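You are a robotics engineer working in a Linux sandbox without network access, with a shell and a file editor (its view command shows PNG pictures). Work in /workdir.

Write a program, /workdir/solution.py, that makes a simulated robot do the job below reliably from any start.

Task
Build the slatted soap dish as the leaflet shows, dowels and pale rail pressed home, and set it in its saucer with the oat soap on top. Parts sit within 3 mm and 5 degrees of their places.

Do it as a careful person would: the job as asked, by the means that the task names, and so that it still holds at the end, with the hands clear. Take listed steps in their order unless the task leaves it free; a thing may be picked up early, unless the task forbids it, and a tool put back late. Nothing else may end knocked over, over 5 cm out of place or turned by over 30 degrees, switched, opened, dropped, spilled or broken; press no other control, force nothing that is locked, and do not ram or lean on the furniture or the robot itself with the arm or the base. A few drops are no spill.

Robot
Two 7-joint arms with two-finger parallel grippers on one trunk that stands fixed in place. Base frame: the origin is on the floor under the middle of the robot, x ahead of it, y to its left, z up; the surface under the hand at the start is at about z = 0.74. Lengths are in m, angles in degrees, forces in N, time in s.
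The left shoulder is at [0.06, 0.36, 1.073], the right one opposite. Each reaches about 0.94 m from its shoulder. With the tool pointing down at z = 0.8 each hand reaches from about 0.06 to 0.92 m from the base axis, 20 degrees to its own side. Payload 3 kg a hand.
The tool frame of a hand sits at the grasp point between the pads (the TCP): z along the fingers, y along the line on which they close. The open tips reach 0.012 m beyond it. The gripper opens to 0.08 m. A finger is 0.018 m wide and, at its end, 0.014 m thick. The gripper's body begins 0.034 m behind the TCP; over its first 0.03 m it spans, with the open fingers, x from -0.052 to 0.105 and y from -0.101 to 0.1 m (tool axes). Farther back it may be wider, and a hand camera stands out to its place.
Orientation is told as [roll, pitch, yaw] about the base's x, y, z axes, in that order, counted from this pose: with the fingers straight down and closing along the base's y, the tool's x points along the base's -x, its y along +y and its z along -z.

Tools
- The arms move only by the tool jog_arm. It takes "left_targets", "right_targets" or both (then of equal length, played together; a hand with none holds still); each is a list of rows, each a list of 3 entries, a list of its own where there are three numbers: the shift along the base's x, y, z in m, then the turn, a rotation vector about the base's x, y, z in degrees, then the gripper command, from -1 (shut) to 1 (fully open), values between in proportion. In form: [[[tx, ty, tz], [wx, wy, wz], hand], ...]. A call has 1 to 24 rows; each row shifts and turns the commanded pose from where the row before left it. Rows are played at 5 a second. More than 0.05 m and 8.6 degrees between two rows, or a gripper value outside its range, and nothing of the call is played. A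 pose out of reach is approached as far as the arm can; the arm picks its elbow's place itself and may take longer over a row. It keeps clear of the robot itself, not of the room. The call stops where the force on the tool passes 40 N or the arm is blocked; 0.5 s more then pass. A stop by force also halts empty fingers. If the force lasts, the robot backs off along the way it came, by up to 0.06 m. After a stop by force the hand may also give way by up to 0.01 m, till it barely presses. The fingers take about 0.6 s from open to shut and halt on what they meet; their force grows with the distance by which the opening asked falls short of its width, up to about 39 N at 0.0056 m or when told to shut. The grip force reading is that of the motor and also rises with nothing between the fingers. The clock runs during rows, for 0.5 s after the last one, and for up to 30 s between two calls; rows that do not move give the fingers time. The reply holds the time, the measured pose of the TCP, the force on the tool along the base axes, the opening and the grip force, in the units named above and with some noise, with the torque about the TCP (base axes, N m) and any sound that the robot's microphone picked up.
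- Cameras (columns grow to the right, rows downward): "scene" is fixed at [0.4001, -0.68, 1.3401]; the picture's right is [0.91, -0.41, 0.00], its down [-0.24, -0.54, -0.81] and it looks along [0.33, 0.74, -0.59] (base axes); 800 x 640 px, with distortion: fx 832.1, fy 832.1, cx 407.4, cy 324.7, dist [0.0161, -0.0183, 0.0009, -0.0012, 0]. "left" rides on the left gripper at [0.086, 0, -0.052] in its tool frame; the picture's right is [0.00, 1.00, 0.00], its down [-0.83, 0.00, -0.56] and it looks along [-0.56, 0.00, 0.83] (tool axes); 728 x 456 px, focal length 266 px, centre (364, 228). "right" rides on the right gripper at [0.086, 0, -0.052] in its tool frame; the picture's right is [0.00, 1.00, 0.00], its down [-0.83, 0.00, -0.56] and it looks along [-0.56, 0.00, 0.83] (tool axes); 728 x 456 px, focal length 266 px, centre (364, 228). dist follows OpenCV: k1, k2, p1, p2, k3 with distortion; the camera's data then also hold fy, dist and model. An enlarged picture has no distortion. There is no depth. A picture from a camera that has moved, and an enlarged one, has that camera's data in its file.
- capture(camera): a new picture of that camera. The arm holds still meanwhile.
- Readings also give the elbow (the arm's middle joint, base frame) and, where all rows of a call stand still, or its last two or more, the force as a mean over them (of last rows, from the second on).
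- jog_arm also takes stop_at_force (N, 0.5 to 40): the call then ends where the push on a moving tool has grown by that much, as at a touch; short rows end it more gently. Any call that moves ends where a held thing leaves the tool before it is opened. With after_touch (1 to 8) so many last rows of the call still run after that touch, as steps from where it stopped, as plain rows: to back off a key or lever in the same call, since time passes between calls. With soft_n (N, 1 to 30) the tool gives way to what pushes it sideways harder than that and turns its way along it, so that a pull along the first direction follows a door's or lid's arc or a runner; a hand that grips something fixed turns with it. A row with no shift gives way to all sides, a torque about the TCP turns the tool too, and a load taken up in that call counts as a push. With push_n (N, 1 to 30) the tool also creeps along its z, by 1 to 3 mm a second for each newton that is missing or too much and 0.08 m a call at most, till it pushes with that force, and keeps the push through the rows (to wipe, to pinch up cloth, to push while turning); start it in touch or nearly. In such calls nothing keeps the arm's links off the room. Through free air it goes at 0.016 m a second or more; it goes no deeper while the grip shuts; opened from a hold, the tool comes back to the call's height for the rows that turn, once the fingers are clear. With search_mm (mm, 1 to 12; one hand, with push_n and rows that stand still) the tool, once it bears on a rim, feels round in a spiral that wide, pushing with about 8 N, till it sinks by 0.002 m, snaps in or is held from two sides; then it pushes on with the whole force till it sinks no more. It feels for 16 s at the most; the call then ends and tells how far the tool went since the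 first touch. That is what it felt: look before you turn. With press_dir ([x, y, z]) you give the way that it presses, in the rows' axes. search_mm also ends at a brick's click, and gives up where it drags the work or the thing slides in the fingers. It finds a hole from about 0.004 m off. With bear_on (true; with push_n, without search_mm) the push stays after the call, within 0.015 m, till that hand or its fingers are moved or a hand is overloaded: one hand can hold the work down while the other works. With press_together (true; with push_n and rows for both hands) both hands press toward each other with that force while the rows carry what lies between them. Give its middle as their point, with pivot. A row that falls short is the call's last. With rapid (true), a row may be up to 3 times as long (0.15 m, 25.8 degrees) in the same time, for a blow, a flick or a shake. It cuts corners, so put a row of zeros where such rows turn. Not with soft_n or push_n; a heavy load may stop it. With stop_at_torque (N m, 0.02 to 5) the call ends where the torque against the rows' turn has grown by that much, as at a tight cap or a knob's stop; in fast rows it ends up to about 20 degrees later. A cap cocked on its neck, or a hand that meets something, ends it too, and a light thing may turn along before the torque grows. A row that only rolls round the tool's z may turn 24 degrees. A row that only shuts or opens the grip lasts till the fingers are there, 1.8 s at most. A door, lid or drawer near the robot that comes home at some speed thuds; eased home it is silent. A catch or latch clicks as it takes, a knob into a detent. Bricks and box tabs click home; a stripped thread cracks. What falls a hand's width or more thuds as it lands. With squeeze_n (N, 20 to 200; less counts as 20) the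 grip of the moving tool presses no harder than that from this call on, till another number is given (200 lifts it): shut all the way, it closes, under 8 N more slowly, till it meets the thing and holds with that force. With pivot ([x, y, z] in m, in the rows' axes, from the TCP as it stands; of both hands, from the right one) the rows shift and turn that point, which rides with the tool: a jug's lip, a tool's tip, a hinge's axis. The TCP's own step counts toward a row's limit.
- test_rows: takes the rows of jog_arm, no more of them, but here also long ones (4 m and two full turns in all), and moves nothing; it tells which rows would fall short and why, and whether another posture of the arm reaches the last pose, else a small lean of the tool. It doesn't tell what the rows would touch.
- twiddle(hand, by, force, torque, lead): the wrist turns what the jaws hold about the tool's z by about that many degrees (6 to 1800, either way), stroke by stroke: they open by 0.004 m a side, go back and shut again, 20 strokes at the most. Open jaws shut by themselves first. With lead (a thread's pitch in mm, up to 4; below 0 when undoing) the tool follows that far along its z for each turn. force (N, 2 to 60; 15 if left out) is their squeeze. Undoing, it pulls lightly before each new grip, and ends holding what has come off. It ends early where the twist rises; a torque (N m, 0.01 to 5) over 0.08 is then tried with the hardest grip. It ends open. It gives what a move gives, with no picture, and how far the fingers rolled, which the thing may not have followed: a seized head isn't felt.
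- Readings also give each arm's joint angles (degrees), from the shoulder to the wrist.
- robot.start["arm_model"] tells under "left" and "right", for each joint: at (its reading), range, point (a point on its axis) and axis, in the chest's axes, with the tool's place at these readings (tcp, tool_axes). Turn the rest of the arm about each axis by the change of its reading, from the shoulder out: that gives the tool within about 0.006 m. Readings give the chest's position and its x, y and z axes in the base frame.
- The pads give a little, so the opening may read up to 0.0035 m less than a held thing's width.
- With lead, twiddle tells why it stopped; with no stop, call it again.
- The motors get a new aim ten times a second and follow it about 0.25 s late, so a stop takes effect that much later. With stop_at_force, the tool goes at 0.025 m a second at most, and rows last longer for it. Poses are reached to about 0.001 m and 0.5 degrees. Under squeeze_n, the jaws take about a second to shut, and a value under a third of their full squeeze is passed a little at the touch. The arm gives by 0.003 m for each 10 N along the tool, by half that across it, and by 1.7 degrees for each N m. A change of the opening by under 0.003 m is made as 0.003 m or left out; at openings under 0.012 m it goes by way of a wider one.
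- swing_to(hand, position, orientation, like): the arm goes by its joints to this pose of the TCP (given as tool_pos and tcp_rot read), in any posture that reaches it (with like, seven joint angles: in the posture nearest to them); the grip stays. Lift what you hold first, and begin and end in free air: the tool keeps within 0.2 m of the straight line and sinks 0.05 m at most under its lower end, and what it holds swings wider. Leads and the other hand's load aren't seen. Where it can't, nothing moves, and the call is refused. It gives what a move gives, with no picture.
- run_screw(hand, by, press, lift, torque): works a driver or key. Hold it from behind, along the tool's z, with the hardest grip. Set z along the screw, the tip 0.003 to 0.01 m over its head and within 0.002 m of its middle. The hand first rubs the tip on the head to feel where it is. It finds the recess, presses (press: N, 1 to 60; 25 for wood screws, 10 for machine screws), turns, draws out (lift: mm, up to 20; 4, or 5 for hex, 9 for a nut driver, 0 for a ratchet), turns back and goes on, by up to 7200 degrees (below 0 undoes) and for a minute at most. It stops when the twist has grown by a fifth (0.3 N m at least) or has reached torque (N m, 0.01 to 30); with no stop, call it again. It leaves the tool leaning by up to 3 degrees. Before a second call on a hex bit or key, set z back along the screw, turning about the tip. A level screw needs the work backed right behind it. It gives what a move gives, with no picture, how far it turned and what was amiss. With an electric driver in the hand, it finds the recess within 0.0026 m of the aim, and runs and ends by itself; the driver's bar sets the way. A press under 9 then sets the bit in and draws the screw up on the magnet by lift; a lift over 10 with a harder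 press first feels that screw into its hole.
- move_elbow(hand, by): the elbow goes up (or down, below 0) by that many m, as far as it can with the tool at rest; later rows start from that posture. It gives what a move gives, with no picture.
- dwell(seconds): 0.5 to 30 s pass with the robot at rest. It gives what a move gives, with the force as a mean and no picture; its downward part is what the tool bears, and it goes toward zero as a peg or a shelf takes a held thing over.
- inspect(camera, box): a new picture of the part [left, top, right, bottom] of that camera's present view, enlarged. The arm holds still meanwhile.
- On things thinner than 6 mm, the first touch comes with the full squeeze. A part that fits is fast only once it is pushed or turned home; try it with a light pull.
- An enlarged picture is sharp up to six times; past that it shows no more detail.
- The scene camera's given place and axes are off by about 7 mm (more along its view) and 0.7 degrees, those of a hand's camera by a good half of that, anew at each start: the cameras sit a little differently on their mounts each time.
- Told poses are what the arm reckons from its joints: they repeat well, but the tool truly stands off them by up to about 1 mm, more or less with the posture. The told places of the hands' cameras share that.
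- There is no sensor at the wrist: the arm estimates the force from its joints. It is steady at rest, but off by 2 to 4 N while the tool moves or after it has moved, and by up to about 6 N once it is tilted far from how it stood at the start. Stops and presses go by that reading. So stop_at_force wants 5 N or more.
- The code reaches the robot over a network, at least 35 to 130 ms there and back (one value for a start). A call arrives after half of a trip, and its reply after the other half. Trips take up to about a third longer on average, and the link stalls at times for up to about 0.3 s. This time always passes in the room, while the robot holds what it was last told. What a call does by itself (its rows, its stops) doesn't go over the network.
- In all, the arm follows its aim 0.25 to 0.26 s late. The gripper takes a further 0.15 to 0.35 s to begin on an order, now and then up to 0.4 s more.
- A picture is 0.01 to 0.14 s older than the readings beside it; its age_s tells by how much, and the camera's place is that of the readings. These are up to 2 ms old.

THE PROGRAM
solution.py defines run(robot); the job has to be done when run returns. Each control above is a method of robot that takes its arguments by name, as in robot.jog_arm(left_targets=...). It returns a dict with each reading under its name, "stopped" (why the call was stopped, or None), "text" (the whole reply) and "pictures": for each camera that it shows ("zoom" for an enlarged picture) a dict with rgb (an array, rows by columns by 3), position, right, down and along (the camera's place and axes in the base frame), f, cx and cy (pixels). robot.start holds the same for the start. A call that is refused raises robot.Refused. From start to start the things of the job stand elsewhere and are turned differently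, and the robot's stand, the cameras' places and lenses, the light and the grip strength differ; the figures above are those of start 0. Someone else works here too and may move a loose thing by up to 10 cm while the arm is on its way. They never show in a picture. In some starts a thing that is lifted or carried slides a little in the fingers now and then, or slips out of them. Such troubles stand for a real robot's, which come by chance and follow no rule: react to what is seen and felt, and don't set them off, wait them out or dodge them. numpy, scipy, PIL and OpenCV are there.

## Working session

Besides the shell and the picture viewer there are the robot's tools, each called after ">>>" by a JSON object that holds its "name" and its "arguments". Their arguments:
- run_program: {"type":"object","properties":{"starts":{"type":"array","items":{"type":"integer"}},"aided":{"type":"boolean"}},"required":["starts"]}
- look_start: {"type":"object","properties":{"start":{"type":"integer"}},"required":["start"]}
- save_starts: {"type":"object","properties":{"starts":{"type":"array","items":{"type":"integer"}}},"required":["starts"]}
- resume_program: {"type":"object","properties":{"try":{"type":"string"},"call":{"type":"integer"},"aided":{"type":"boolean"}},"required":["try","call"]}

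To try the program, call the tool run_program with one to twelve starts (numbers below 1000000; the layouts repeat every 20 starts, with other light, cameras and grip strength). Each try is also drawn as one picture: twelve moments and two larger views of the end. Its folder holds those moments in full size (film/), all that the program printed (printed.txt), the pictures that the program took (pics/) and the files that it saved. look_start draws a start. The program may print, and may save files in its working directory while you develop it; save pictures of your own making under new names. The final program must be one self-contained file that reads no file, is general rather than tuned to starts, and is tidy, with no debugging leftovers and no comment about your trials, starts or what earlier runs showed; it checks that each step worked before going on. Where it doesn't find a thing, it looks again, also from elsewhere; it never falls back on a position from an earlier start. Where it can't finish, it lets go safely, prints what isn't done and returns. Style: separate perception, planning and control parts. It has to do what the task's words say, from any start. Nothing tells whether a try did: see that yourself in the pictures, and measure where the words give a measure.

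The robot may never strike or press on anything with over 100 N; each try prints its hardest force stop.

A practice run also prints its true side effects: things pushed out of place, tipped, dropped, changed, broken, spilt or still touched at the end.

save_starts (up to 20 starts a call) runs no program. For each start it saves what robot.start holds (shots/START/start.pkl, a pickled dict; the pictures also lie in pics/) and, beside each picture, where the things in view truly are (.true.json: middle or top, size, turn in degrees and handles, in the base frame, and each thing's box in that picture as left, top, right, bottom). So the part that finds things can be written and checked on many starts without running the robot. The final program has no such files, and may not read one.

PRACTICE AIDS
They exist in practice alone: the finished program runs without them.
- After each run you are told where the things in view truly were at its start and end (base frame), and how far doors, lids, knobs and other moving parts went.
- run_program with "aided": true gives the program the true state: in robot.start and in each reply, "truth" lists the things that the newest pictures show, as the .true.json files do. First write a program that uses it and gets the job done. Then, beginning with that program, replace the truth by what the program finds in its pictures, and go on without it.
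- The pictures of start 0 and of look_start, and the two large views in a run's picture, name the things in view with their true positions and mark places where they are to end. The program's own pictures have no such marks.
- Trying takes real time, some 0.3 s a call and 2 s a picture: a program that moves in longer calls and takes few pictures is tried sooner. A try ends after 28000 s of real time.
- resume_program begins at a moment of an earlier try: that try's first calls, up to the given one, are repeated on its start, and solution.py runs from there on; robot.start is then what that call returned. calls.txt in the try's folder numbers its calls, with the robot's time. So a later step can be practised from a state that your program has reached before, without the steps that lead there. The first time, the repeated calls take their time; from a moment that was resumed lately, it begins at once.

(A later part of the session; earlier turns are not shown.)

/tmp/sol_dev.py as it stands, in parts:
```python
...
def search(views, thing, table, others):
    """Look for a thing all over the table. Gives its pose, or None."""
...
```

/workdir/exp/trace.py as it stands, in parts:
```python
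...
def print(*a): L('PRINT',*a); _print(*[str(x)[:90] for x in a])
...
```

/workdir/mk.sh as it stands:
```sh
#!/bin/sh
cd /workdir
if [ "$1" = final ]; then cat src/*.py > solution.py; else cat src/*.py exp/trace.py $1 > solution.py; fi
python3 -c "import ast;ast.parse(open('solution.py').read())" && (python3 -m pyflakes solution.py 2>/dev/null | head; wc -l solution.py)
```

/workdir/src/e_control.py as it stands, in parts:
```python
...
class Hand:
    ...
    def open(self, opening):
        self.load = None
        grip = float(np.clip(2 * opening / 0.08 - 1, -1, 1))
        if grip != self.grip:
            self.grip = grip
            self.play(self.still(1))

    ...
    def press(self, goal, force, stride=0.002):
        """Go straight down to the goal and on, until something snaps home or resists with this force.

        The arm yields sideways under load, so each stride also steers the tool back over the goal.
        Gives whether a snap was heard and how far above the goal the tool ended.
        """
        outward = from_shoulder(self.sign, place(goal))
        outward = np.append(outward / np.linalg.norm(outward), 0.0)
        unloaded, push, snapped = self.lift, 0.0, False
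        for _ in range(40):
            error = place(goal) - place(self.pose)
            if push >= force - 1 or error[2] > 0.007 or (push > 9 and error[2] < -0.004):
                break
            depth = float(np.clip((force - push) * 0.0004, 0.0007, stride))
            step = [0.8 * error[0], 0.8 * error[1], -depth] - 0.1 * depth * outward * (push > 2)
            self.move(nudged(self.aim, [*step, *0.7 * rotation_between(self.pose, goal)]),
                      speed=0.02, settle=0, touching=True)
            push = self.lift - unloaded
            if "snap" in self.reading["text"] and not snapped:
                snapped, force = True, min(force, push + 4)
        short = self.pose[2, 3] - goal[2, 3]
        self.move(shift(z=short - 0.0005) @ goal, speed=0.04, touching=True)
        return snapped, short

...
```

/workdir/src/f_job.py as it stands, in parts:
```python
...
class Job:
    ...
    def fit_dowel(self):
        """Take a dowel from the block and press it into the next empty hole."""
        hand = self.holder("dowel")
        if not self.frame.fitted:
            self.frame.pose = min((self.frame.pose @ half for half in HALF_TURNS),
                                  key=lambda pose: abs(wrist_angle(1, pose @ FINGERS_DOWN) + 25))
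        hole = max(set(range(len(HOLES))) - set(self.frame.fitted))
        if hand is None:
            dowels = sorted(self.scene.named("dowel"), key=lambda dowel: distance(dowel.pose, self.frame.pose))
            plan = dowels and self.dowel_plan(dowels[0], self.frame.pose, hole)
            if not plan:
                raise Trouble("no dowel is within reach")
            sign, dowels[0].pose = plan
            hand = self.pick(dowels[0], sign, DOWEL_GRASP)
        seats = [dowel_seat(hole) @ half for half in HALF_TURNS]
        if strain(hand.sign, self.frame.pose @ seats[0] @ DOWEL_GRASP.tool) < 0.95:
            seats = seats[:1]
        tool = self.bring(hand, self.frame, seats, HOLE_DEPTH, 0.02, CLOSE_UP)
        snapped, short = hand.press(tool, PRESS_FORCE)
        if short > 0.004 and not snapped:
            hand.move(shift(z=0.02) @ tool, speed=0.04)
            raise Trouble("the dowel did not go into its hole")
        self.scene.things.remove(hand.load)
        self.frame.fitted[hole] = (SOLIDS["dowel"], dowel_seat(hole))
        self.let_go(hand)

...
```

```bash
cd /workdir; grep -E '^-[0-9]' runs/008_start0/printed.txt | sed -E 's/\([^)]*\)//g' | cut -c1-250
```

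```text
-2.0:1 -3.2:4 -4.2:6 -4.6:9 -5.3:11 -6.2:14 -6.6:17 -8.0:16 -9.4:16S -10.4:19 -10.4:22
-1.2:2 -2.2:4 -2.8:6 -3.7:10 -4.2:12 -4.7:13 -5.3:18 -7.2:17 -9.4:17S -9.4:21 -9.4:22
-1.5:2 -2.3:4 -2.8:6 -3.4:7 -4.4:11 -5.1:13 -6.1:13 -8.5:14S -9.0:15 -9.0:20
-1.0:3 -1.4:4 -2.6:8 -3.0:10 -3.4:13 -4.2:16 -4.5:17 -6.9:17 -7.9:19S -8.8:22 -8.8:26
-0.7:3 -2.1:6 -2.7:8 -3.6:12 -4.1:14 -4.6:16 -6.5:17 -7.7:19S -8.9:20 -9.0:24
-1.7:3 -2.5:4 -3.4:6 -4.2:9 -4.9:12 -6.3:16 -7.7:16 -9.6:16S -9.6:20 -9.7:24
-2.8:0 -3.6:1 -6.2:1 -8.4:0 -8.7:2 -8.8:7 -8.8:11 -8.9:15 -9.3:18 -9.6:21S -9.6:26
```

```bash
cd /workdir; python3 - <<'EOF'
p='/workdir/src/e_control.py'; s=open(p).read()
s=s.replace(" or (push > 9 and error[2] < -0.004):",":").replace("min(force, push + 4)","min(force, push + 6)")
open(p,'w').write(s)
p='/workdir/src/f_job.py'; s=open(p).read()
s=s.replace("short > 0.004 and not snapped","short > 0.006 and not snapped")
open(p,'w').write(s)
EOF
./mk.sh
cat > res.py <<'EOF'
import sys,glob,re
# compact summary of the traces of a run number
for d in sorted(glob.glob(f'/workdir/runs/{int(sys.argv[1]):03d}_start*'),key=lambda d:int(d.split('start')[1])):
    try: T=open(d+'/trace.txt').read().split('\n')
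    except Exception: print(d,'no trace'); continue
    print('==',d.split('/')[-1],T[-2][:40])
    for l in T:
        m=re.search(r' q ([\d.]+) seen ([\d.]+)',l)
        odd='PRINT' in l or 'Error' in l or ('  jog' in l and 'snap' not in l) or (m and float(m.group(1))<0.75)
        m=re.search(r'in hand.* d \[([^\]]*)\]',l)
        if m and max(abs(float(x)) for x in m.group(1).split())>2.0: odd=True
        if odd: print('  ',l[:int(sys.argv[2]) if len(sys.argv)>2 else 200])
EOF
```

```text
1312 solution.py
```

>>> {"name": "run_program", "arguments": {"starts": [0], "aided": true}}

```text
start 0: the program ran to its end; ended at 419 s after 265 calls; force stops 0; side effects: dish pale is still touched; picture: runs/013_start0/film.png
truly, at the start (base frame, m): drip saucer middle [0.709, -0.082, 0.746], turned -97.0 degrees; dark rail middle [0.507, -0.008, 0.747], turned 131.0 degrees; oat soap middle [0.706, -0.255, 0.753], turned 127.0 degrees; slat dowel middle [0.605, 0.112, 0.783], turned 103.0 degrees; slat dowel middle [0.613, 0.073, 0.783], turned 103.0 degrees; slat dowel middle [0.644, 0.121, 0.783], turned 103.0 degrees; slat dowel middle [0.652, 0.082, 0.783], turned 103.0 degrees; slat dowel middle [0.683, 0.13, 0.783], turned 103.0 degrees; slat dowel middle [0.692, 0.091, 0.783], turned 103.0 degrees; pale rail middle [0.571, -0.235, 0.747], turned 12.0 degrees; dowel block middle [0.648, 0.102, 0.752], turned -77.0 degrees; rose lip balm middle [0.555, -0.482, 0.776], turned -125.0 degrees; honey lip balm middle [0.605, -0.482, 0.776], turned -25.0 degrees; mint lip balm middle [0.555, -0.528, 0.776], turned -75.0 degrees; honey lip balm middle [0.655, -0.482, 0.776], turned -100.0 degrees; mint lip balm middle [0.605, -0.528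, 0.776], turned -150.0 degrees
truly, at the end (base frame, m): drip saucer middle [0.709, -0.082, 0.746], turned -97.0 degrees; dark rail middle [0.505, -0.008, 0.747], turned 131.0 degrees; oat soap middle [0.706, -0.255, 0.753], turned 127.0 degrees; slat dowel middle [0.524, -0.03, 0.784], turned 82.0 degrees; slat dowel middle [0.537, -0.044, 0.784], turned 83.0 degrees; slat dowel middle [0.498, -0.001, 0.784], turned 84.0 degrees; slat dowel middle [0.511, -0.015, 0.784], turned 83.0 degrees; slat dowel middle [0.472, 0.029, 0.784], turned 84.0 degrees; slat dowel middle [0.486, 0.014, 0.784], turned 98.0 degrees; pale rail middle [0.38, -0.501, 1.072], turned 0.0 degrees; dowel block middle [0.649, 0.102, 0.752], turned -77.0 degrees; pouring block middle [0.605, -0.505, 0.75], turned -90.0 degrees; leaflet middle [0.9, -0.118, 0.873], turned -88.0 degrees; display stand middle [0.625, -0.69, 0.766], turned -90.0 degrees
fit the pale rail: the right hand can't bring the pale rail to the dark rail
fit the pale rail: the right hand can't bring the pale rail to the dark rail
fit the pale rail: the right hand can't bring the pale rail to the dark rail
fit the pale rail: the right hand can't bring the pale rail to the dark rail
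fit the pale rail: the right hand can't bring the pale rail to the dark rail
not done: fit the pale rail
```

```bash
cd /workdir; tail -n +10 runs/013_start0/trace.txt | grep -v 'snap' | sed -E 's/\([-0-9.,]*\)//g' | cut -c1-200 | tail -48
```

```text
[129 199s]   locate dowel v 23 [0.6443 0.1224 0.783 ] -29.9 d [ 0.2 -0.2  0.1] q 1.0 seen 0.43
[132 204s]   take left dowel [0.6448 0.122  0.8062] yaw -30 op 0.0101 38.9
[136 208s]   in hand dowel v 24 [ 0.6  0.3 23. ] d [-0.1  0.2 -0.2  0.  -0.1  0. ] q 1.0 seen 0.46
[136 208s]   locate dark rail v 24 [ 0.5071 -0.0073  0.7475] -47.9 d [ 0.3 -0.5  0.2] q 0.87 seen 0.91
[138 210s]   in hand dowel v 25 [ 1.   0.4 23.1] d [ 0.4  0.1  0.1  0.   0.1 -0. ] q 1.0 seen 0.37
[138 210s]   locate dark rail v 25 [ 0.5071 -0.0072  0.7475] -48.0 d [-0.1  0.1 -0.1] q 1.0 seen 0.8
[153 226s]   press 8.4:2 7.7:5 7.0:6 6.4:9 5.4:12 4.9:16 4.7:17 3.9:20 1.4:19 0.0:21S -0.1:25 -0.1:25 -0.1:27 -0.1:5
[158 233s]   locate dowel v 26 [0.6922 0.0921 0.783 ] -44.9 d [ 0.2 -0.3  0.1] q 0.99 seen 0.67
[161 237s]   take left dowel [0.6925 0.0921 0.8069] yaw -45 op 0.0098 38.7
[165 243s]   in hand dowel v 27 [ 0.4  0.6 23.2] d [ 0.3  0.7 -0.7  0.  -0.3 -0. ] q 1.0 seen 0.46
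[165 243s]   locate dark rail v 27 [ 0.5065 -0.0072  0.7475] -48.3 d [-0.6  0.  -0.3] q 0.99 seen 0.66
[167 245s]   in hand dowel v 28 [ 0.6  0.1 23.1] d [ 0.2 -0.5 -0.1 -0.   0.1 -0. ] q 1.0 seen 0.37
[167 245s]   locate dark rail v 28 [ 0.5062 -0.0076  0.7475] -48.3 d [-0.3 -0.4  0.1] q 1.0 seen 0.69
[180 259s]   press 8.8:3 7.9:4 6.8:7 6.3:8 5.6:13 5.2:15 4.3:18 2.3:19 0.6:19S 0.5:23 0.5:25 0.5:5
[185 266s]   locate dowel v 29 [0.6834 0.131  0.783 ] -29.9 d [ 0.3 -0.4  0.1] q 0.99 seen 0.67
[188 270s]   take left dowel [0.683  0.1306 0.8074] yaw -30 op 0.0101 38.9
[192 275s]   in hand dowel v 30 [ 0.1  0.1 24.2] d [ 0.1 -0.2 -0.2 -0.3  0.2  0. ] q 1.0 seen 0.47
[192 275s]   locate dark rail v 30 [ 0.5055 -0.0076  0.7475] -48.8 d [-0.7  0.  -0.5] q 1.0 seen 0.74
[194 277s]   in hand dowel v 31 [ 0.2  0.4 23.9] d [ 0.2  0.3 -0.2 -0.1  0.1  0. ] q 1.0 seen 0.36
[194 277s]   locate dark rail v 31 [ 0.5057 -0.0071  0.7475] -48.5 d [0.3 0.4 0.3] q 1.0 seen 0.6
[206 290s]   press 8.3:3 7.3:6 6.5:8 6.0:10 5.3:13 3.9:15 2.4:13 0.9:15S 0.1:19 0.1:20 0.1:3
[214 306s]   locate dark rail v 32 [ 0.5043 -0.0078  0.7475] -48.7 d [-1.5 -0.6 -0.3] q 0.86 seen 5.23
[214 306s]   seating {5: (-0.2, 0.98), 4: (-0.3, 1.0), 3: (0.0, 0.9), 2: (0.3, 0.77), 1: (-0.3, 0.61), 0: (-0.3, 0.95)}
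[218 312s]   locate pale rail v 33 [ 0.5713 -0.2343  0.7475] 12.1 d [-1.3 -0.7 -0.2] q 0.99 seen 1.0
[221 316s]   take right pale rail [ 0.5717 -0.2344  0.7555] yaw 12 op 0.0244 38.7
[221 316s] PRINT fit the pale rail: the right hand can't bring the pale rail to the dark rail
[233 341s]   search dark rail (array([ 0.5058, -0.0067,  0.7475]), -48)
[233 341s]   search soap (array([ 0.708 , -0.2534,  0.753 ]), -53)
[233 341s]   search saucer (array([ 0.7109, -0.0806,  0.7465]), 83)
[233 341s]   search block (array([0.6497, 0.1036, 0.752 ]), 13)
[233 341s] PRINT fit the pale rail: the right hand can't bring the pale rail to the dark rail
[243 366s]   search dark rail (array([ 0.5059, -0.0067,  0.7475]), -48)
[243 366s]   search soap (array([ 0.708 , -0.2534,  0.753 ]), -53)
[243 366s]   search saucer (array([ 0.711 , -0.0805,  0.7465]), 83)
[243 366s]   search block (array([0.6498, 0.1037, 0.752 ]), 13)
[243 366s] PRINT fit the pale rail: the right hand can't bring the pale rail to the dark rail
[254 392s]   search dark rail (array([ 0.5057, -0.0065,  0.7475]), -48)
[254 392s]   search soap (array([ 0.7077, -0.2531,  0.753 ]), -53)
[254 392s]   search saucer (array([ 0.7107, -0.0804,  0.7465]), 83)
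[254 392s]   search block (array([0.6495, 0.1038, 0.752 ]), 13)
[254 392s] PRINT fit the pale rail: the right hand can't bring the pale rail to the dark rail
[265 419s]   search dark rail (array([ 0.5056, -0.0065,  0.7475]), -49)
[265 419s]   search soap (array([ 0.7078, -0.2532,  0.753 ]), -53)
[265 419s]   search saucer (array([ 0.7107, -0.0803,  0.7465]), 83)
[265 419s]   search block (array([0.6493, 0.1038, 0.752 ]), 13)
[265 419s] PRINT fit the pale rail: the right hand can't bring the pale rail to the dark rail
[265 419s] PRINT not done: fit the pale rail
[265 419s] cpu 31.13975258
```

```bash
cd /workdir && ls && wc -l src/* && cat src/a_geometry.py src/b_view.py
```

```text
col.py
dev.py
exp
lay.py
mk.sh
mont.py
pics
res.py
runs
shots
solution.py
src
start0
sv.py
t1.py
t2.py
t3.py
t4.py
t5.py
t6.py
t7.py
v
  187 src/a_geometry.py
  231 src/b_view.py
  170 src/c_find.py
  179 src/d_plan.py
  131 src/e_control.py
  360 src/f_job.py
 1258 total
"""Build the slatted soap dish, set it in its saucer and lay the soap on top.

The dish is built upright on the table: six dowels go into the dark rail and the pale rail is
pressed on. One hand lifts it, the other takes it over, lays it flat in the saucer, and the soap
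follows. The file has five parts: geometry, perception, planning, control and the job itself.
Lengths are in metres, angles in degrees, forces in newtons; a pose is a 4 x 4 matrix.
"""
import itertools
import re
from dataclasses import dataclass, field

import cv2
import numpy as np
from scipy import ndimage
from scipy.optimize import least_squares, minimize
from scipy.spatial import ConvexHull, cKDTree
from scipy.spatial.transform import Rotation

# ======================================================================================
# Geometry: poses, the kit and the hand
# ======================================================================================

TABLE = 0.74
RAIL = np.array([0.127, 0.025, 0.015])      # x along the row of holes, z along the holes
SOAP = np.array([0.080, 0.050, 0.026])
SAUCER = np.array([0.148, 0.126, 0.013])
BLOCK = np.array([0.116, 0.076, 0.024])
SIZES = {"dark rail": RAIL, "pale rail": RAIL, "soap": SOAP, "saucer": SAUCER, "block": BLOCK}
DOWEL_RADIUS, DOWEL_LENGTH = 0.005, 0.076
HOLES = (np.arange(6) - 2.5) * 0.0195       # along a rail, from its middle
HOLE_DEPTH = 0.009
RAIL_SPACING = DOWEL_LENGTH - 2 * HOLE_DEPTH + RAIL[2]    # middle to middle, pressed home
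BLOCK_SLOTS = [(x, y) for x in (-0.04, 0.0, 0.04) for y in (-0.02, 0.02)]
SLOT_FLOOR = 0.005
SAUCER_FLOOR = 0.0045
FINGERTIP = 0.012                           # how far the tips reach beyond the TCP
FINGERS_DOWN = np.diag([-1.0, 1.0, -1.0, 1.0])


def shift(x=0.0, y=0.0, z=0.0):
    pose = np.eye(4)
    pose[:3, 3] = x, y, z
    return pose


def turn(x=0.0, y=0.0, z=0.0):
    """The pose turned by this rotation vector."""
    pose = np.eye(4)
    pose[:3, :3] = Rotation.from_rotvec([x, y, z], degrees=True).as_matrix()
    return pose


def down(x, y, z, yaw):
    """A tool pose with the fingers straight down; at yaw 0 its camera looks away from the robot."""
    return shift(x, y, z) @ turn(z=yaw) @ FINGERS_DOWN


def inverse(pose):
    result = np.eye(4)
    result[:3, :3] = pose[:3, :3].T
    result[:3, 3] = -pose[:3, :3].T @ pose[:3, 3]
    return result


def apply(pose, points):
    return np.asarray(points) @ pose[:3, :3].T + pose[:3, 3]


def place(pose):
    return pose[:3, 3].copy()


def heading(vector):
    return np.degrees(np.arctan2(vector[1], vector[0]))


def wrap(angle, period=360.0):
    return (angle + period / 2) % period - period / 2


def rotation_between(first, second):
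    """Rotation vector, in base axes, that takes the first pose's axes to the second's."""
    return Rotation.from_matrix(second[:3, :3] @ first[:3, :3].T).as_rotvec(degrees=True)


def distance(first, second):
    return float(np.linalg.norm(place(first) - place(second)))


def nudged(pose, step):
    """The pose shifted by step[:3] and turned about its origin by step[3:], in base axes."""
    return shift(*(place(pose) + step[:3])) @ turn(*step[3:]) @ shift(*-place(pose)) @ pose


class Solid:
    """A convex piece of a thing, with the name of its colour."""

    def __init__(self, corners, colour=None):
        self.corners = np.asarray(corners, float)
        self.colour = colour
        self.planes = np.unique(ConvexHull(self.corners).equations.round(7), axis=0)
        spans = [np.linspace(low, high, int((high - low) / 0.005) + 2)
                 for low, high in zip(self.corners.min(axis=0), self.corners.max(axis=0))]
        grid = box_corners(*spans)
        self.skin = grid[np.abs(self.gap(grid)) < 0.002]

    def gap(self, points):
        """Roughly how far each point, given in the solid's frame, lies outside it."""
        return (points @ self.planes[:, :3].T + self.planes[:, 3]).max(axis=1)

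    def hides(self, eye, points, margin=0.0):
        """Which of the points the solid, grown by the margin, hides from the eye."""
        start = self.planes[:, :3] @ eye + self.planes[:, 3] - margin
        slope = (points - eye) @ self.planes[:, :3].T
        slope[np.abs(slope) < 1e-12] = 1e-12
        crossing = -start / slope
        enter = np.where(slope < 0, crossing, 0.0).max(axis=1)
        leave = np.where(slope > 0, crossing, 1.0).min(axis=1)
        return np.maximum(enter, 0.0) < np.minimum(leave, 1.0)


def box_corners(xs, ys, zs):
    return np.array(list(itertools.product(xs, ys, zs)), float)


def bevelled_box(size, bevel, colour):
    signs = box_corners((-1, 1), (-1, 1), (-1, 1))
    return Solid(np.vstack([signs * (size / 2 - bevel * (1 - axis)) for axis in np.eye(3)]), colour)


def rounded_prism(half_x, half_y, profile, colour, steps=7):
    """Rings of (corner radius, height) about the corners of a rectangle."""
    corners = []
    for quarter, (sx, sy) in enumerate(((1, 1), (-1, 1), (-1, -1), (1, -1))):
        for angle in np.radians(90 * quarter + np.linspace(0, 90, steps)):
            corners += [(sx * half_x + r * np.cos(angle), sy * half_y + r * np.sin(angle), z)
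                        for r, z in profile]
    return Solid(np.unique(np.round(corners, 7), axis=0), colour)


SOLIDS = {
    "dark rail": bevelled_box(RAIL, 0.0004, "dark"),
    "pale rail": bevelled_box(RAIL, 0.0004, "pale"),
    "soap": bevelled_box(SOAP, 0.002, "soap"),
    "block": bevelled_box(BLOCK, 0.0004, "grey"),
    "dowel": rounded_prism(0, 0, [(0.004, -0.038), (0.005, -0.037), (0.005, 0.037), (0.004, 0.038)],
                           "dowel"),
    "saucer": rounded_prism(0.065, 0.054, [(0.007, -0.005), (0.009, -0.002), (0.009, 0.0045),
                                           (0.0075, 0.0065)], "teal"),
}

FINGER = [
    Solid(box_corners((-0.009, 0.009), (0.0, 0.014), (-0.008, FINGERTIP))),
    Solid(np.vstack([box_corners((-0.010, 0.010), (0.007, 0.016), (-0.006,)),
                     box_corners((-0.011, 0.011), (0.013, 0.028), (-0.036,))])),
]


class Thing:
    """A part and whatever has been fitted to it, as solids with their poses in the part's frame."""

    def __init__(self, name, pose):
        self.name, self.pose = name, pose
        self.fitted = {}

    def pieces(self, pose=None):
        pose = self.pose if pose is None else pose
        return [(SOLIDS[self.name], pose)] + [(solid, pose @ seat) for solid, seat in self.fitted.values()]

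    def skin(self, pose=None):
        return np.vstack([apply(own, solid.skin) for solid, own in self.pieces(pose)])


def dowel_seat(hole):
    """Where a dowel that is home in this hole stands in the dark rail's frame."""
    return shift(HOLES[hole], 0, RAIL_SPACING / 2)


def slot_seat(slot):
    """Where a dowel in this slot stands in the block's frame."""
    return shift(*BLOCK_SLOTS[slot], SLOT_FLOOR + (DOWEL_LENGTH - BLOCK[2]) / 2)


HALF_TURNS = [np.eye(4), turn(z=180)]
PALE_SEAT = shift(z=RAIL_SPACING)
DISH_SEAT = shift(0, -RAIL_SPACING / 2, SAUCER_FLOOR + (RAIL[1] - SAUCER[2]) / 2) @ turn(x=-90)
SOAP_SEAT = shift(0, -DOWEL_RADIUS - SOAP[2] / 2, RAIL_SPACING / 2) @ turn(x=90)


# ======================================================================================
# Perception: pictures, outline fits and the calibration of the hand cameras
# ======================================================================================

# Colour as log ratios to the table's colour: red/green, blue/green and brightness; then spreads.
COLOURS = {
    "dark": ((0.30, -0.21, -1.15), (0.11, 0.11, 0.45)),
    "pale": ((0.14, -0.31, -0.20), (0.05, 0.09, 0.35)),
    "soap": ((0.32, -0.35, -0.25), (0.09, 0.11, 0.30)),
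    "dowel": ((0.30, -0.47, -0.65), (0.08, 0.13, 0.40)),
    "teal": ((-0.31, 0.02, -0.30), (0.07, 0.06, 0.40)),
    "grey": ((-0.02, 0.04, -1.15), (0.07, 0.08, 0.30)),
    "table": ((0.00, 0.00, -0.05), (0.05, 0.06, 0.25)),
}
STRESS_TINT = np.array([[0.5, 4.0, 0.0], [0.5, -4.0, -4.0], [0.5, 0.0, 4.0]], np.float32)


def finger_pieces(tool, opening):
    """Both fingers as (solid, pose) pairs."""
    return [(solid, tool @ turn(z=side) @ shift(y=opening / 2)) for side in (0, 180) for solid in FINGER]


class View:
    """A picture, the pose of its camera and the fingers that stand in front of it."""

    def __init__(self, picture, tool, opening, mount, white=None):
        axes = np.column_stack([picture[key] for key in ("right", "down", "along")])
        self.told = shift(*picture["position"])
        self.told[:3, :3] = Rotation.from_matrix(axes).as_matrix()
        self.focal = float(picture["f"])
        self.centre = np.array([picture["cx"], picture["cy"]]) - 0.5
        self.rgb = cv2.GaussianBlur(np.asarray(picture["rgb"], np.float32), (0, 0), 0.7) + 2.0
        self.tool, self.opening, self.mount = tool, opening, mount
        self.fingers = finger_pieces(tool, opening)
        self.blind = self.silhouette(self.fingers, int(0.06 * self.focal)).astype(np.float32)
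        self.white = self._table_colour(white)
        self._likeness = {}

    def camera(self, mount=None):
        mount = self.mount if mount is None else mount
        return self.told @ shift(*mount[:3]) @ turn(*mount[3:])

    def project(self, points, mount=None):
        local = apply(inverse(self.camera(mount)), points)
        return local[..., :2] / np.maximum(local[..., 2:], 1e-3) * self.focal + self.centre

    def rays(self, pixels):
        flat = (np.asarray(pixels, float) - self.centre) / self.focal
        rays = np.column_stack([flat, np.ones(len(flat))]) @ self.camera()[:3, :3].T
        return rays / np.linalg.norm(rays, axis=1, keepdims=True)

    def inside(self, pixels, border=1.0):
        """Which pixels lie in the picture and above the gripper's body at its lower edge."""
        rows, columns = self.rgb.shape[:2]
        lowest = min(rows - 1, self.centre[1] + 0.77 * self.focal)
        u, v = pixels[..., 0], pixels[..., 1]
        return (u >= border) & (u <= columns - 1 - border) & (v >= border) & (v <= lowest - border)

    def silhouette(self, pieces, margin):
        """A mask of the pixels that the pieces cover, grown by the margin in pixels."""
        mask = np.zeros(self.rgb.shape[:2], np.uint8)
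        for solid, pose in pieces:
            corners = apply(pose, solid.corners)
            if apply(inverse(self.camera()), corners)[:, 2].min() > 0.005:
                hull = cv2.convexHull(np.clip(self.project(corners), -2e4, 2e4).astype(np.float32))
                cv2.fillConvexPoly(mask, np.round(hull).astype(np.int32), 1)
        return cv2.dilate(mask, np.ones((2 * margin + 1, 2 * margin + 1), np.uint8))

    def _table_colour(self, known):
        """The colour of the bare table, taken from the bright and nearly grey pixels."""
        pixels = self.rgb[::4, ::4][self.blind[::4, ::4] == 0]
        tint = np.log(pixels[:, [0, 2]] / pixels[:, [1]])
        middle, reach = (np.array([0.03, -0.07]), 0.2) if known is None else (
            np.log(known[[0, 2]] / known[1]), 0.08)
        plain = (np.linalg.norm(tint - middle, axis=1) < reach) & (
            pixels[:, 1] > 0.55 * np.percentile(pixels[:, 1], 95))
        if plain.mean() < 0.1 and known is not None:
            return known
        return np.median(pixels[plain] if plain.any() else pixels, axis=0)

    def tones(self, rgb):
        logs = np.log(rgb / self.white)
        return np.stack([logs[..., 0] - logs[..., 1], logs[..., 2] - logs[..., 1], logs[..., 1]], axis=-1)

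    def likeness(self, colour):
        """For each pixel, from 0 to 1, how well it matches that colour and no other much better."""
        if not self._likeness:
            tones = self.tones(self.rgb)
            misfits = {name: (((tones - np.float32(mean)) / np.float32(spread)) ** 2).sum(axis=-1)
                       for name, (mean, spread) in COLOURS.items()}
            costs = {name: misfits[name] + 2 * float(np.log(spread).sum()) for name, (_, spread) in COLOURS.items()}
            least = np.min(list(costs.values()), axis=0)
            self._likeness = {name: np.clip((14 - misfits[name]) / 8, 0, 1)
                              * np.clip((7 + least - costs[name]) / 4, 0, 1) for name in COLOURS}
        return self._likeness[colour]


def sample(image, pixels):
    """The image's values at a two-dimensional array of (column, row) places."""
    pixels = np.clip(pixels, -10, 1e4).astype(np.float32)
    return cv2.remap(image, pixels[..., 0], pixels[..., 1], cv2.INTER_LINEAR, borderMode=cv2.BORDER_REPLICATE)


def outline(view, solid, pose, count=140):
    """Points on a solid's outline as seen in the view (own frame), with their outward normals."""
    corners = apply(pose, solid.corners)
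    if apply(inverse(view.camera()), corners)[:, 2].min() < 0.01:
        return np.zeros((0, 3)), np.zeros((0, 2))
    pixels = view.project(corners)
    ring = ConvexHull(pixels).vertices
    following = np.roll(ring, -1)
    sides = pixels[following] - pixels[ring]
    lengths = np.linalg.norm(sides, axis=1)
    shares = np.sqrt(lengths) * np.minimum(1.0, lengths / 2.0)
    ends = np.cumsum(shares)
    marks = (np.arange(count) + 0.5) / count * ends[-1]
    side = np.searchsorted(ends, marks)
    along = (0.1 + 0.8 * (1 - (ends[side] - marks) / shares[side]))[:, None]
    points = solid.corners[ring[side]] * (1 - along) + solid.corners[following[side]] * along
    return points, np.column_stack([sides[side, 1], -sides[side, 0]]) / lengths[side, None]


def in_sight(view, points, colour, others):
    """Which outline points are neither hidden nor seen against something of the same colour."""
    eye = place(view.camera())
    free = view.inside(view.project(points), 3.0)
    for solid, pose in view.fingers + others:
        back = inverse(pose)
        own_eye, own_points = apply(back, eye), apply(back, points)
        if solid.colour == colour:
            own_points = own_eye + 3 * (own_points - own_eye)
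        if solid.colour is None or solid.colour == colour:
            free &= ~solid.hides(own_eye, own_points, 0.0012)
        else:
            free &= ~solid.hides(own_eye, own_points + 0.03 * (own_eye - own_points), 0.0006)
    return free


def find_edges(view, pixels, normals, reach, colour):
    """Offsets along the normals at which the colour ends, and which of them are clear edges."""
    steps = np.arange(-np.ceil(reach) - 4, np.ceil(reach) + 4.1, 0.5)
    grid = pixels[:, None] + steps[None, :, None] * normals[:, None]
    tangents = np.column_stack([-normals[:, 1], normals[:, 0]])[:, None]
    profile = np.mean([sample(view.rgb, grid + k * tangents) for k in (-1.2, 0.0, 1.2)], axis=0)
    mean, spread = COLOURS[colour]
    misfit = np.linalg.norm((view.tones(profile) - mean) / spread, axis=-1)
    within, beyond = np.roll(misfit, 5, axis=1), np.roll(misfit, -5, axis=1)
    ending = np.clip((5.0 - within) / 2.5, 0, 1) * np.clip((beyond - within) / 2.5, 0, 1)
    slope = ndimage.gaussian_filter1d(profile / view.white, 1.0, axis=1, order=1) @ STRESS_TINT
    change = np.linalg.norm(slope, axis=-1) / (profile / view.white).mean(axis=(1, 2))[:, None]
    peak = (change >= np.roll(change, 1, axis=1)) & (change >= np.roll(change, -1, axis=1))
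    score = ending * np.sqrt(change) * peak * (np.abs(steps) <= reach)
    best = (score * (1 - 0.4 * np.abs(steps) / reach)).argmax(axis=1).clip(1, len(steps) - 2)
    rows = np.arange(len(pixels))
    before, at, after = (change[rows, best + k] for k in (-1, 0, 1))
    offsets = steps[best] + 0.25 * (before - after) / np.minimum(before - 2 * at + after, -1e-9)
    clear = (score[rows, best] > 0) & (ending[rows, best] > 0.2) & (at > 0.008)
    return offsets, clear & view.inside(pixels + offsets[:, None] * normals, 2.0)


@dataclass
class Fit:
    """Fitted values, their spreads, and for each piece the share of its outline that was confirmed."""
    values: np.ndarray
    spreads: np.ndarray
    support: np.ndarray
    seen: np.ndarray

    @property
    def quality(self):
        return float((self.support * self.seen).sum() / max(self.seen.sum(), 1e-9))


def fit_outlines(views, model, prior, reaches, others=(), mount=lambda values: None):
    """Find the values for which model(values, view), a list of (solid, pose), matches the views.

    The values start at zero and are held there by the prior, a spread for each. Edges are sought
    within each of the reaches in turn. With mount, the camera's seat is taken from the values too.
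    """
    prior = np.asarray(prior, float)
    values, spreads = np.zeros(len(prior)), prior

    def gather(reach):
        terms = []
        for view in views:
            if mount(values) is not None:
                view.mount = mount(values)
            pieces = model(values, view)
            for index, (solid, pose) in enumerate(pieces):
                points, normals = outline(view, solid, pose)
                if len(points):
                    rest = pieces[:index] + pieces[index + 1:] + list(others)
                    free = in_sight(view, apply(pose, points), solid.colour, rest)
                    points, normals = points[free], normals[free]
                if len(points):
                    world = apply(pose, points)
                    size = apply(inverse(view.camera()), world)[:, 2].mean() / view.focal
                    pixels = view.project(world)
                    offsets, clear = find_edges(view, pixels, normals, max(reach / size, 2.0), solid.colour)
                    targets = pixels + offsets[:, None] * normals
                    noise = np.hypot(0.25, 0.00008 / size)
                    terms.append((view, index, points[clear], normals[clear], targets[clear], noise, len(points)))
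        return terms

    def misses(guess, terms):
        poses = {id(view): model(guess, view) for view in views}
        return [((view.project(apply(poses[id(view)][index][1], points), mount(guess)) - targets)
                 * normals).sum(axis=1) / noise for view, index, points, normals, targets, noise, _ in terms]

    terms = []
    for reach in reaches:
        terms = gather(reach)
        if not terms:
            break
        width = max(1.5, reach / 0.0006)

        def residuals(scaled):
            errors = np.concatenate(misses(scaled * prior, terms))
            robust = np.sign(errors) * width * np.sqrt(np.log1p((errors / width) ** 2))
            return np.concatenate([robust / 3.0, scaled])

        solution = least_squares(residuals, values / prior, x_scale="jac", max_nfev=12)
        values = solution.x * prior
        spreads = np.sqrt(np.diag(np.linalg.inv(solution.jac.T @ solution.jac))) * prior
    good, seen = np.zeros((2, len(model(values, views[0]))))
    for term, errors in zip(terms, misses(values, terms)):
        good[term[1]] += np.count_nonzero(np.abs(errors) < 3.0)
        seen[term[1]] += term[6]
    return Fit(values, spreads, good / np.maximum(seen, 1), seen / 140)
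```

```bash
cd /workdir && cat src/c_find.py
```

```text
# ======================================================================================
# Perception: finding the parts, the leaflet and the clutter on the table
# ======================================================================================

CELL = 0.002
MAP = np.mgrid[0.26:0.90:CELL, -0.62:0.46:CELL].transpose(1, 2, 0)


def at_height(cells, height):
    return np.dstack([cells, np.full(cells.shape[:2], TABLE + height)])


def seen_at(view, image, points):
    """The image's values where a grid of points appears in the view; NaN where it is not seen."""
    pixels = view.project(points)
    return np.where(view.inside(pixels) & (sample(view.blind, pixels) == 0), sample(image, pixels), np.nan)


def mean_of_seen(layers):
    return (np.nansum(layers, axis=0) / np.maximum(np.isfinite(layers).sum(axis=0), 1)).astype(np.float32)


def footprints(views, colour, heights):
    """How well each cell of the map shows the colour at all of these heights."""
    return mean_of_seen([np.min([seen_at(view, view.likeness(colour), at_height(MAP, height))
                                 for height in heights], axis=0) for view in views])


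def find_table(views):
    """For each cell of the map, how far it lies inside the table's near and left edges."""
    plain = footprints(views, "table", [0.0]) > 0.5
    near = int(np.argmax(plain[:, :int(0.7 / CELL)].mean(axis=1) > 0.5))
    left = np.flatnonzero(plain[near:near + int(0.08 / CELL)].mean(axis=0) > 0.6).max(initial=0)
    return np.minimum(MAP[..., 0] - MAP[near, 0, 0], MAP[0, left, 1] - MAP[..., 1])


def rectangles(image, length, width, allowed):
    """The best few places (score, x, y, yaw) for a bright rectangle with a dark band around it."""
    band = 0.010
    span = int(np.hypot(length / 2 + band, width / 2 + band) / CELL) + 1
    x, y = np.mgrid[-span:span + 1, -span:span + 1] * CELL
    best, best_yaw = np.full(image.shape, -1.0, np.float32), np.zeros(image.shape)
    for yaw in range(-90, 90, 4):
        c, s = np.cos(np.radians(yaw)), np.sin(np.radians(yaw))
        outside = np.maximum(np.abs(c * x + s * y) - length / 2, np.abs(c * y - s * x) - width / 2)
        inner, ring = outside < -0.001, (outside > 0.003) & (outside < band)
        score = cv2.filter2D(image, -1, (inner / inner.sum() - ring / ring.sum()).astype(np.float32))
        best_yaw[score > best] = yaw
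        best = np.maximum(best, score)
    best[~allowed] = -1.0
    for _ in range(3):
        cell = np.unravel_index(best.argmax(), best.shape)
        yield float(best[cell]), *MAP[cell], best_yaw[cell]
        best[np.linalg.norm(MAP - MAP[cell], axis=-1) < length / 2] = -1.0


def candidates(views, name, table):
    """Rough poses at which a part may lie on the table, the likeliest first."""
    size = SIZES[name]
    image = footprints(views, SOLIDS[name].colour, (0.15 * size[2], size[2])) * (table > 0)
    allowed = (table > 0.005) & (MAP[..., 1] > MAP[0, 0, 1] + 0.1)
    return [shift(x, y, TABLE + size[2] / 2) @ turn(z=yaw)
            for score, x, y, yaw in rectangles(image, size[0], size[1], allowed) if score > 0.2]


def slid(pose, values):
    """The pose shifted along the table and turned about the vertical."""
    return nudged(pose, [values[0], values[1], 0.0, 0.0, 0.0, values[2]])


def locate(views, thing, guess, others, slack=0.003):
    """Fit a thing that rests near the guessed pose. Gives its pose and the fit."""
    fit = fit_outlines(views, lambda values, view: thing.pieces(slid(guess, values)), [slack, slack, 700 * slack],
                       (1.5 * slack, 0.002, 0.001), others)
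    return slid(guess, fit.values), fit


def search(views, thing, table, others):
    """Look for a thing all over the table. Gives its pose, or None."""
    guesses = [thing.pose] + [pose @ half for pose in candidates(views, thing.name, table)
                              for half in HALF_TURNS[:2 if thing.fitted else 1]]
    pose, fit = max((locate(views, thing, guess, others, 0.005) for guess in guesses),
                    key=lambda result: result[1].quality * min(1.0, result[1].seen.sum()))
    return pose if fit.quality > 0.45 else None


def locate_in_hand(view, thing, held, others):
    """Fit a held thing, which may have slid or tipped between the fingers. Gives its pose in the tool."""
    def attempt(guess, slack):
        fit = fit_outlines([view], lambda values, _: thing.pieces(view.tool @ nudged(guess, values)),
                           [slack, 0.001, slack, 0.3, 700 * slack, 0.3], (1.5 * slack, 0.0015, 0.0007), others)
        return nudged(guess, fit.values), fit

    results = [attempt(held, 0.002)]
    if results[0][1].quality < 0.8:
        results += [attempt(shift(z=sag) @ turn(y=tip) @ held, 0.005) for sag in (0, 0.006) for tip in (0, -12, 12)]
    return max(results, key=lambda result: result[1].quality)


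def calibrate(views, things, shift_spread, turn_spread):
    """Fit how the camera sits on its hand, together with the poses of the things in its views."""
    start = views[0].mount.copy()

    def poses(values):
        return [slid(thing.pose, values[6 + 3 * index:]) for index, thing in enumerate(things)]

    fit = fit_outlines(views, lambda values, _: [(SOLIDS[t.name], pose) for t, pose in zip(things, poses(values))],
                       [shift_spread] * 3 + [turn_spread] * 3 + [0.004, 0.004, 2.0] * len(things),
                       (max(2 * shift_spread, 0.005), 0.004, 0.002, 0.001), mount=lambda values: start + values[:6])
    for view in views:
        view.mount = start + fit.values[:6]
    return poses(fit.values), fit


def dowels_in_block(views, block):
    """The dowels that stand in the block's slots."""
    standing = [Thing("dowel", block.pose @ slot_seat(slot)) for slot in range(len(BLOCK_SLOTS))]
    found = []
    for dowel in standing:
        others = block.pieces() + [other.pieces()[0] for other in standing if other is not dowel]
        pose, fit = locate(views, dowel, dowel.pose, others, 0.0015)
        if fit.quality > 0.35:
            found.append(Thing("dowel", pose))
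    return found


def seating(views, frame, others):
    """How far each piece fitted to the frame stands proud of its seat, and how well that was seen."""
    seats = list(frame.fitted.values())

    def model(values, _):
        return [(solid, frame.pose @ seat @ shift(z=value)) for (solid, seat), value in zip(seats, values)]

    fit = fit_outlines(views, model, [0.004] * len(seats), (0.008, 0.003, 0.001), frame.pieces()[:1] + others)
    return dict(zip(frame.fitted, zip(fit.values, fit.support)))


def leaflet_points(foot, yaw, lean, across, up):
    """A grid on the leaning leaflet whose lower edge crosses y = 0 at x = foot."""
    grid = np.stack(np.meshgrid(up, across, [0.0], indexing="ij"), axis=-1)[:, :, 0]
    return apply(shift(foot, 0, TABLE) @ turn(z=yaw) @ turn(y=-lean), grid)


def find_leaflet(views, known):
    """The foot and the yaw of the plane on which the views agree about the leaflet's teal drawings."""
    inks = [cv2.GaussianBlur(view.likeness("teal") * (1 - view.silhouette(known, 2)), (0, 0), 1.5) for view in views]

    def agreement(guess):
        points = leaflet_points(*guess, np.arange(-0.45, 0.35, 0.008), np.arange(0.03, 0.30, 0.008))
        layers = np.array([seen_at(view, ink, points) for view, ink in zip(views, inks)])
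        count, mean = np.isfinite(layers).sum(axis=0), mean_of_seen(layers)
        return float((mean ** 3 * (count > 1)).sum())

    rough = np.array(max(itertools.product(np.arange(0.64, 0.95, 0.015), range(-15, 16, 5), [55.0]), key=agreement))
    simplex = np.vstack([rough, rough + np.diag([0.01, 3.0, 3.0])])
    return minimize(lambda guess: -agreement(guess), rough, method="Nelder-Mead",
                    options={"initial_simplex": simplex, "maxfev": 120}).x


def find_clutter(views, known, table, foot, yaw):
    """Points on whatever else stands on the table, taken to rise steeply from its footprint's edge."""
    bare = mean_of_seen([seen_at(view, np.maximum(view.likeness("table"), view.silhouette(known, 2)),
                                 at_height(MAP, 0.004)) for view in views])
    before_leaflet = (MAP - [foot, 0]) @ turn(z=yaw)[:2, 0] < 0
    covered = ndimage.binary_opening((bare < 0.3) & (table > 0.008) & before_leaflet, iterations=2)
    inset = ndimage.distance_transform_edt(ndimage.binary_fill_holes(covered))[::2, ::2] * CELL
    tops = TABLE + np.minimum(0.025 + 3.5 * inset, 0.08)
    return np.column_stack([MAP[::2, ::2][inset > 0], tops[inset > 0]])
```

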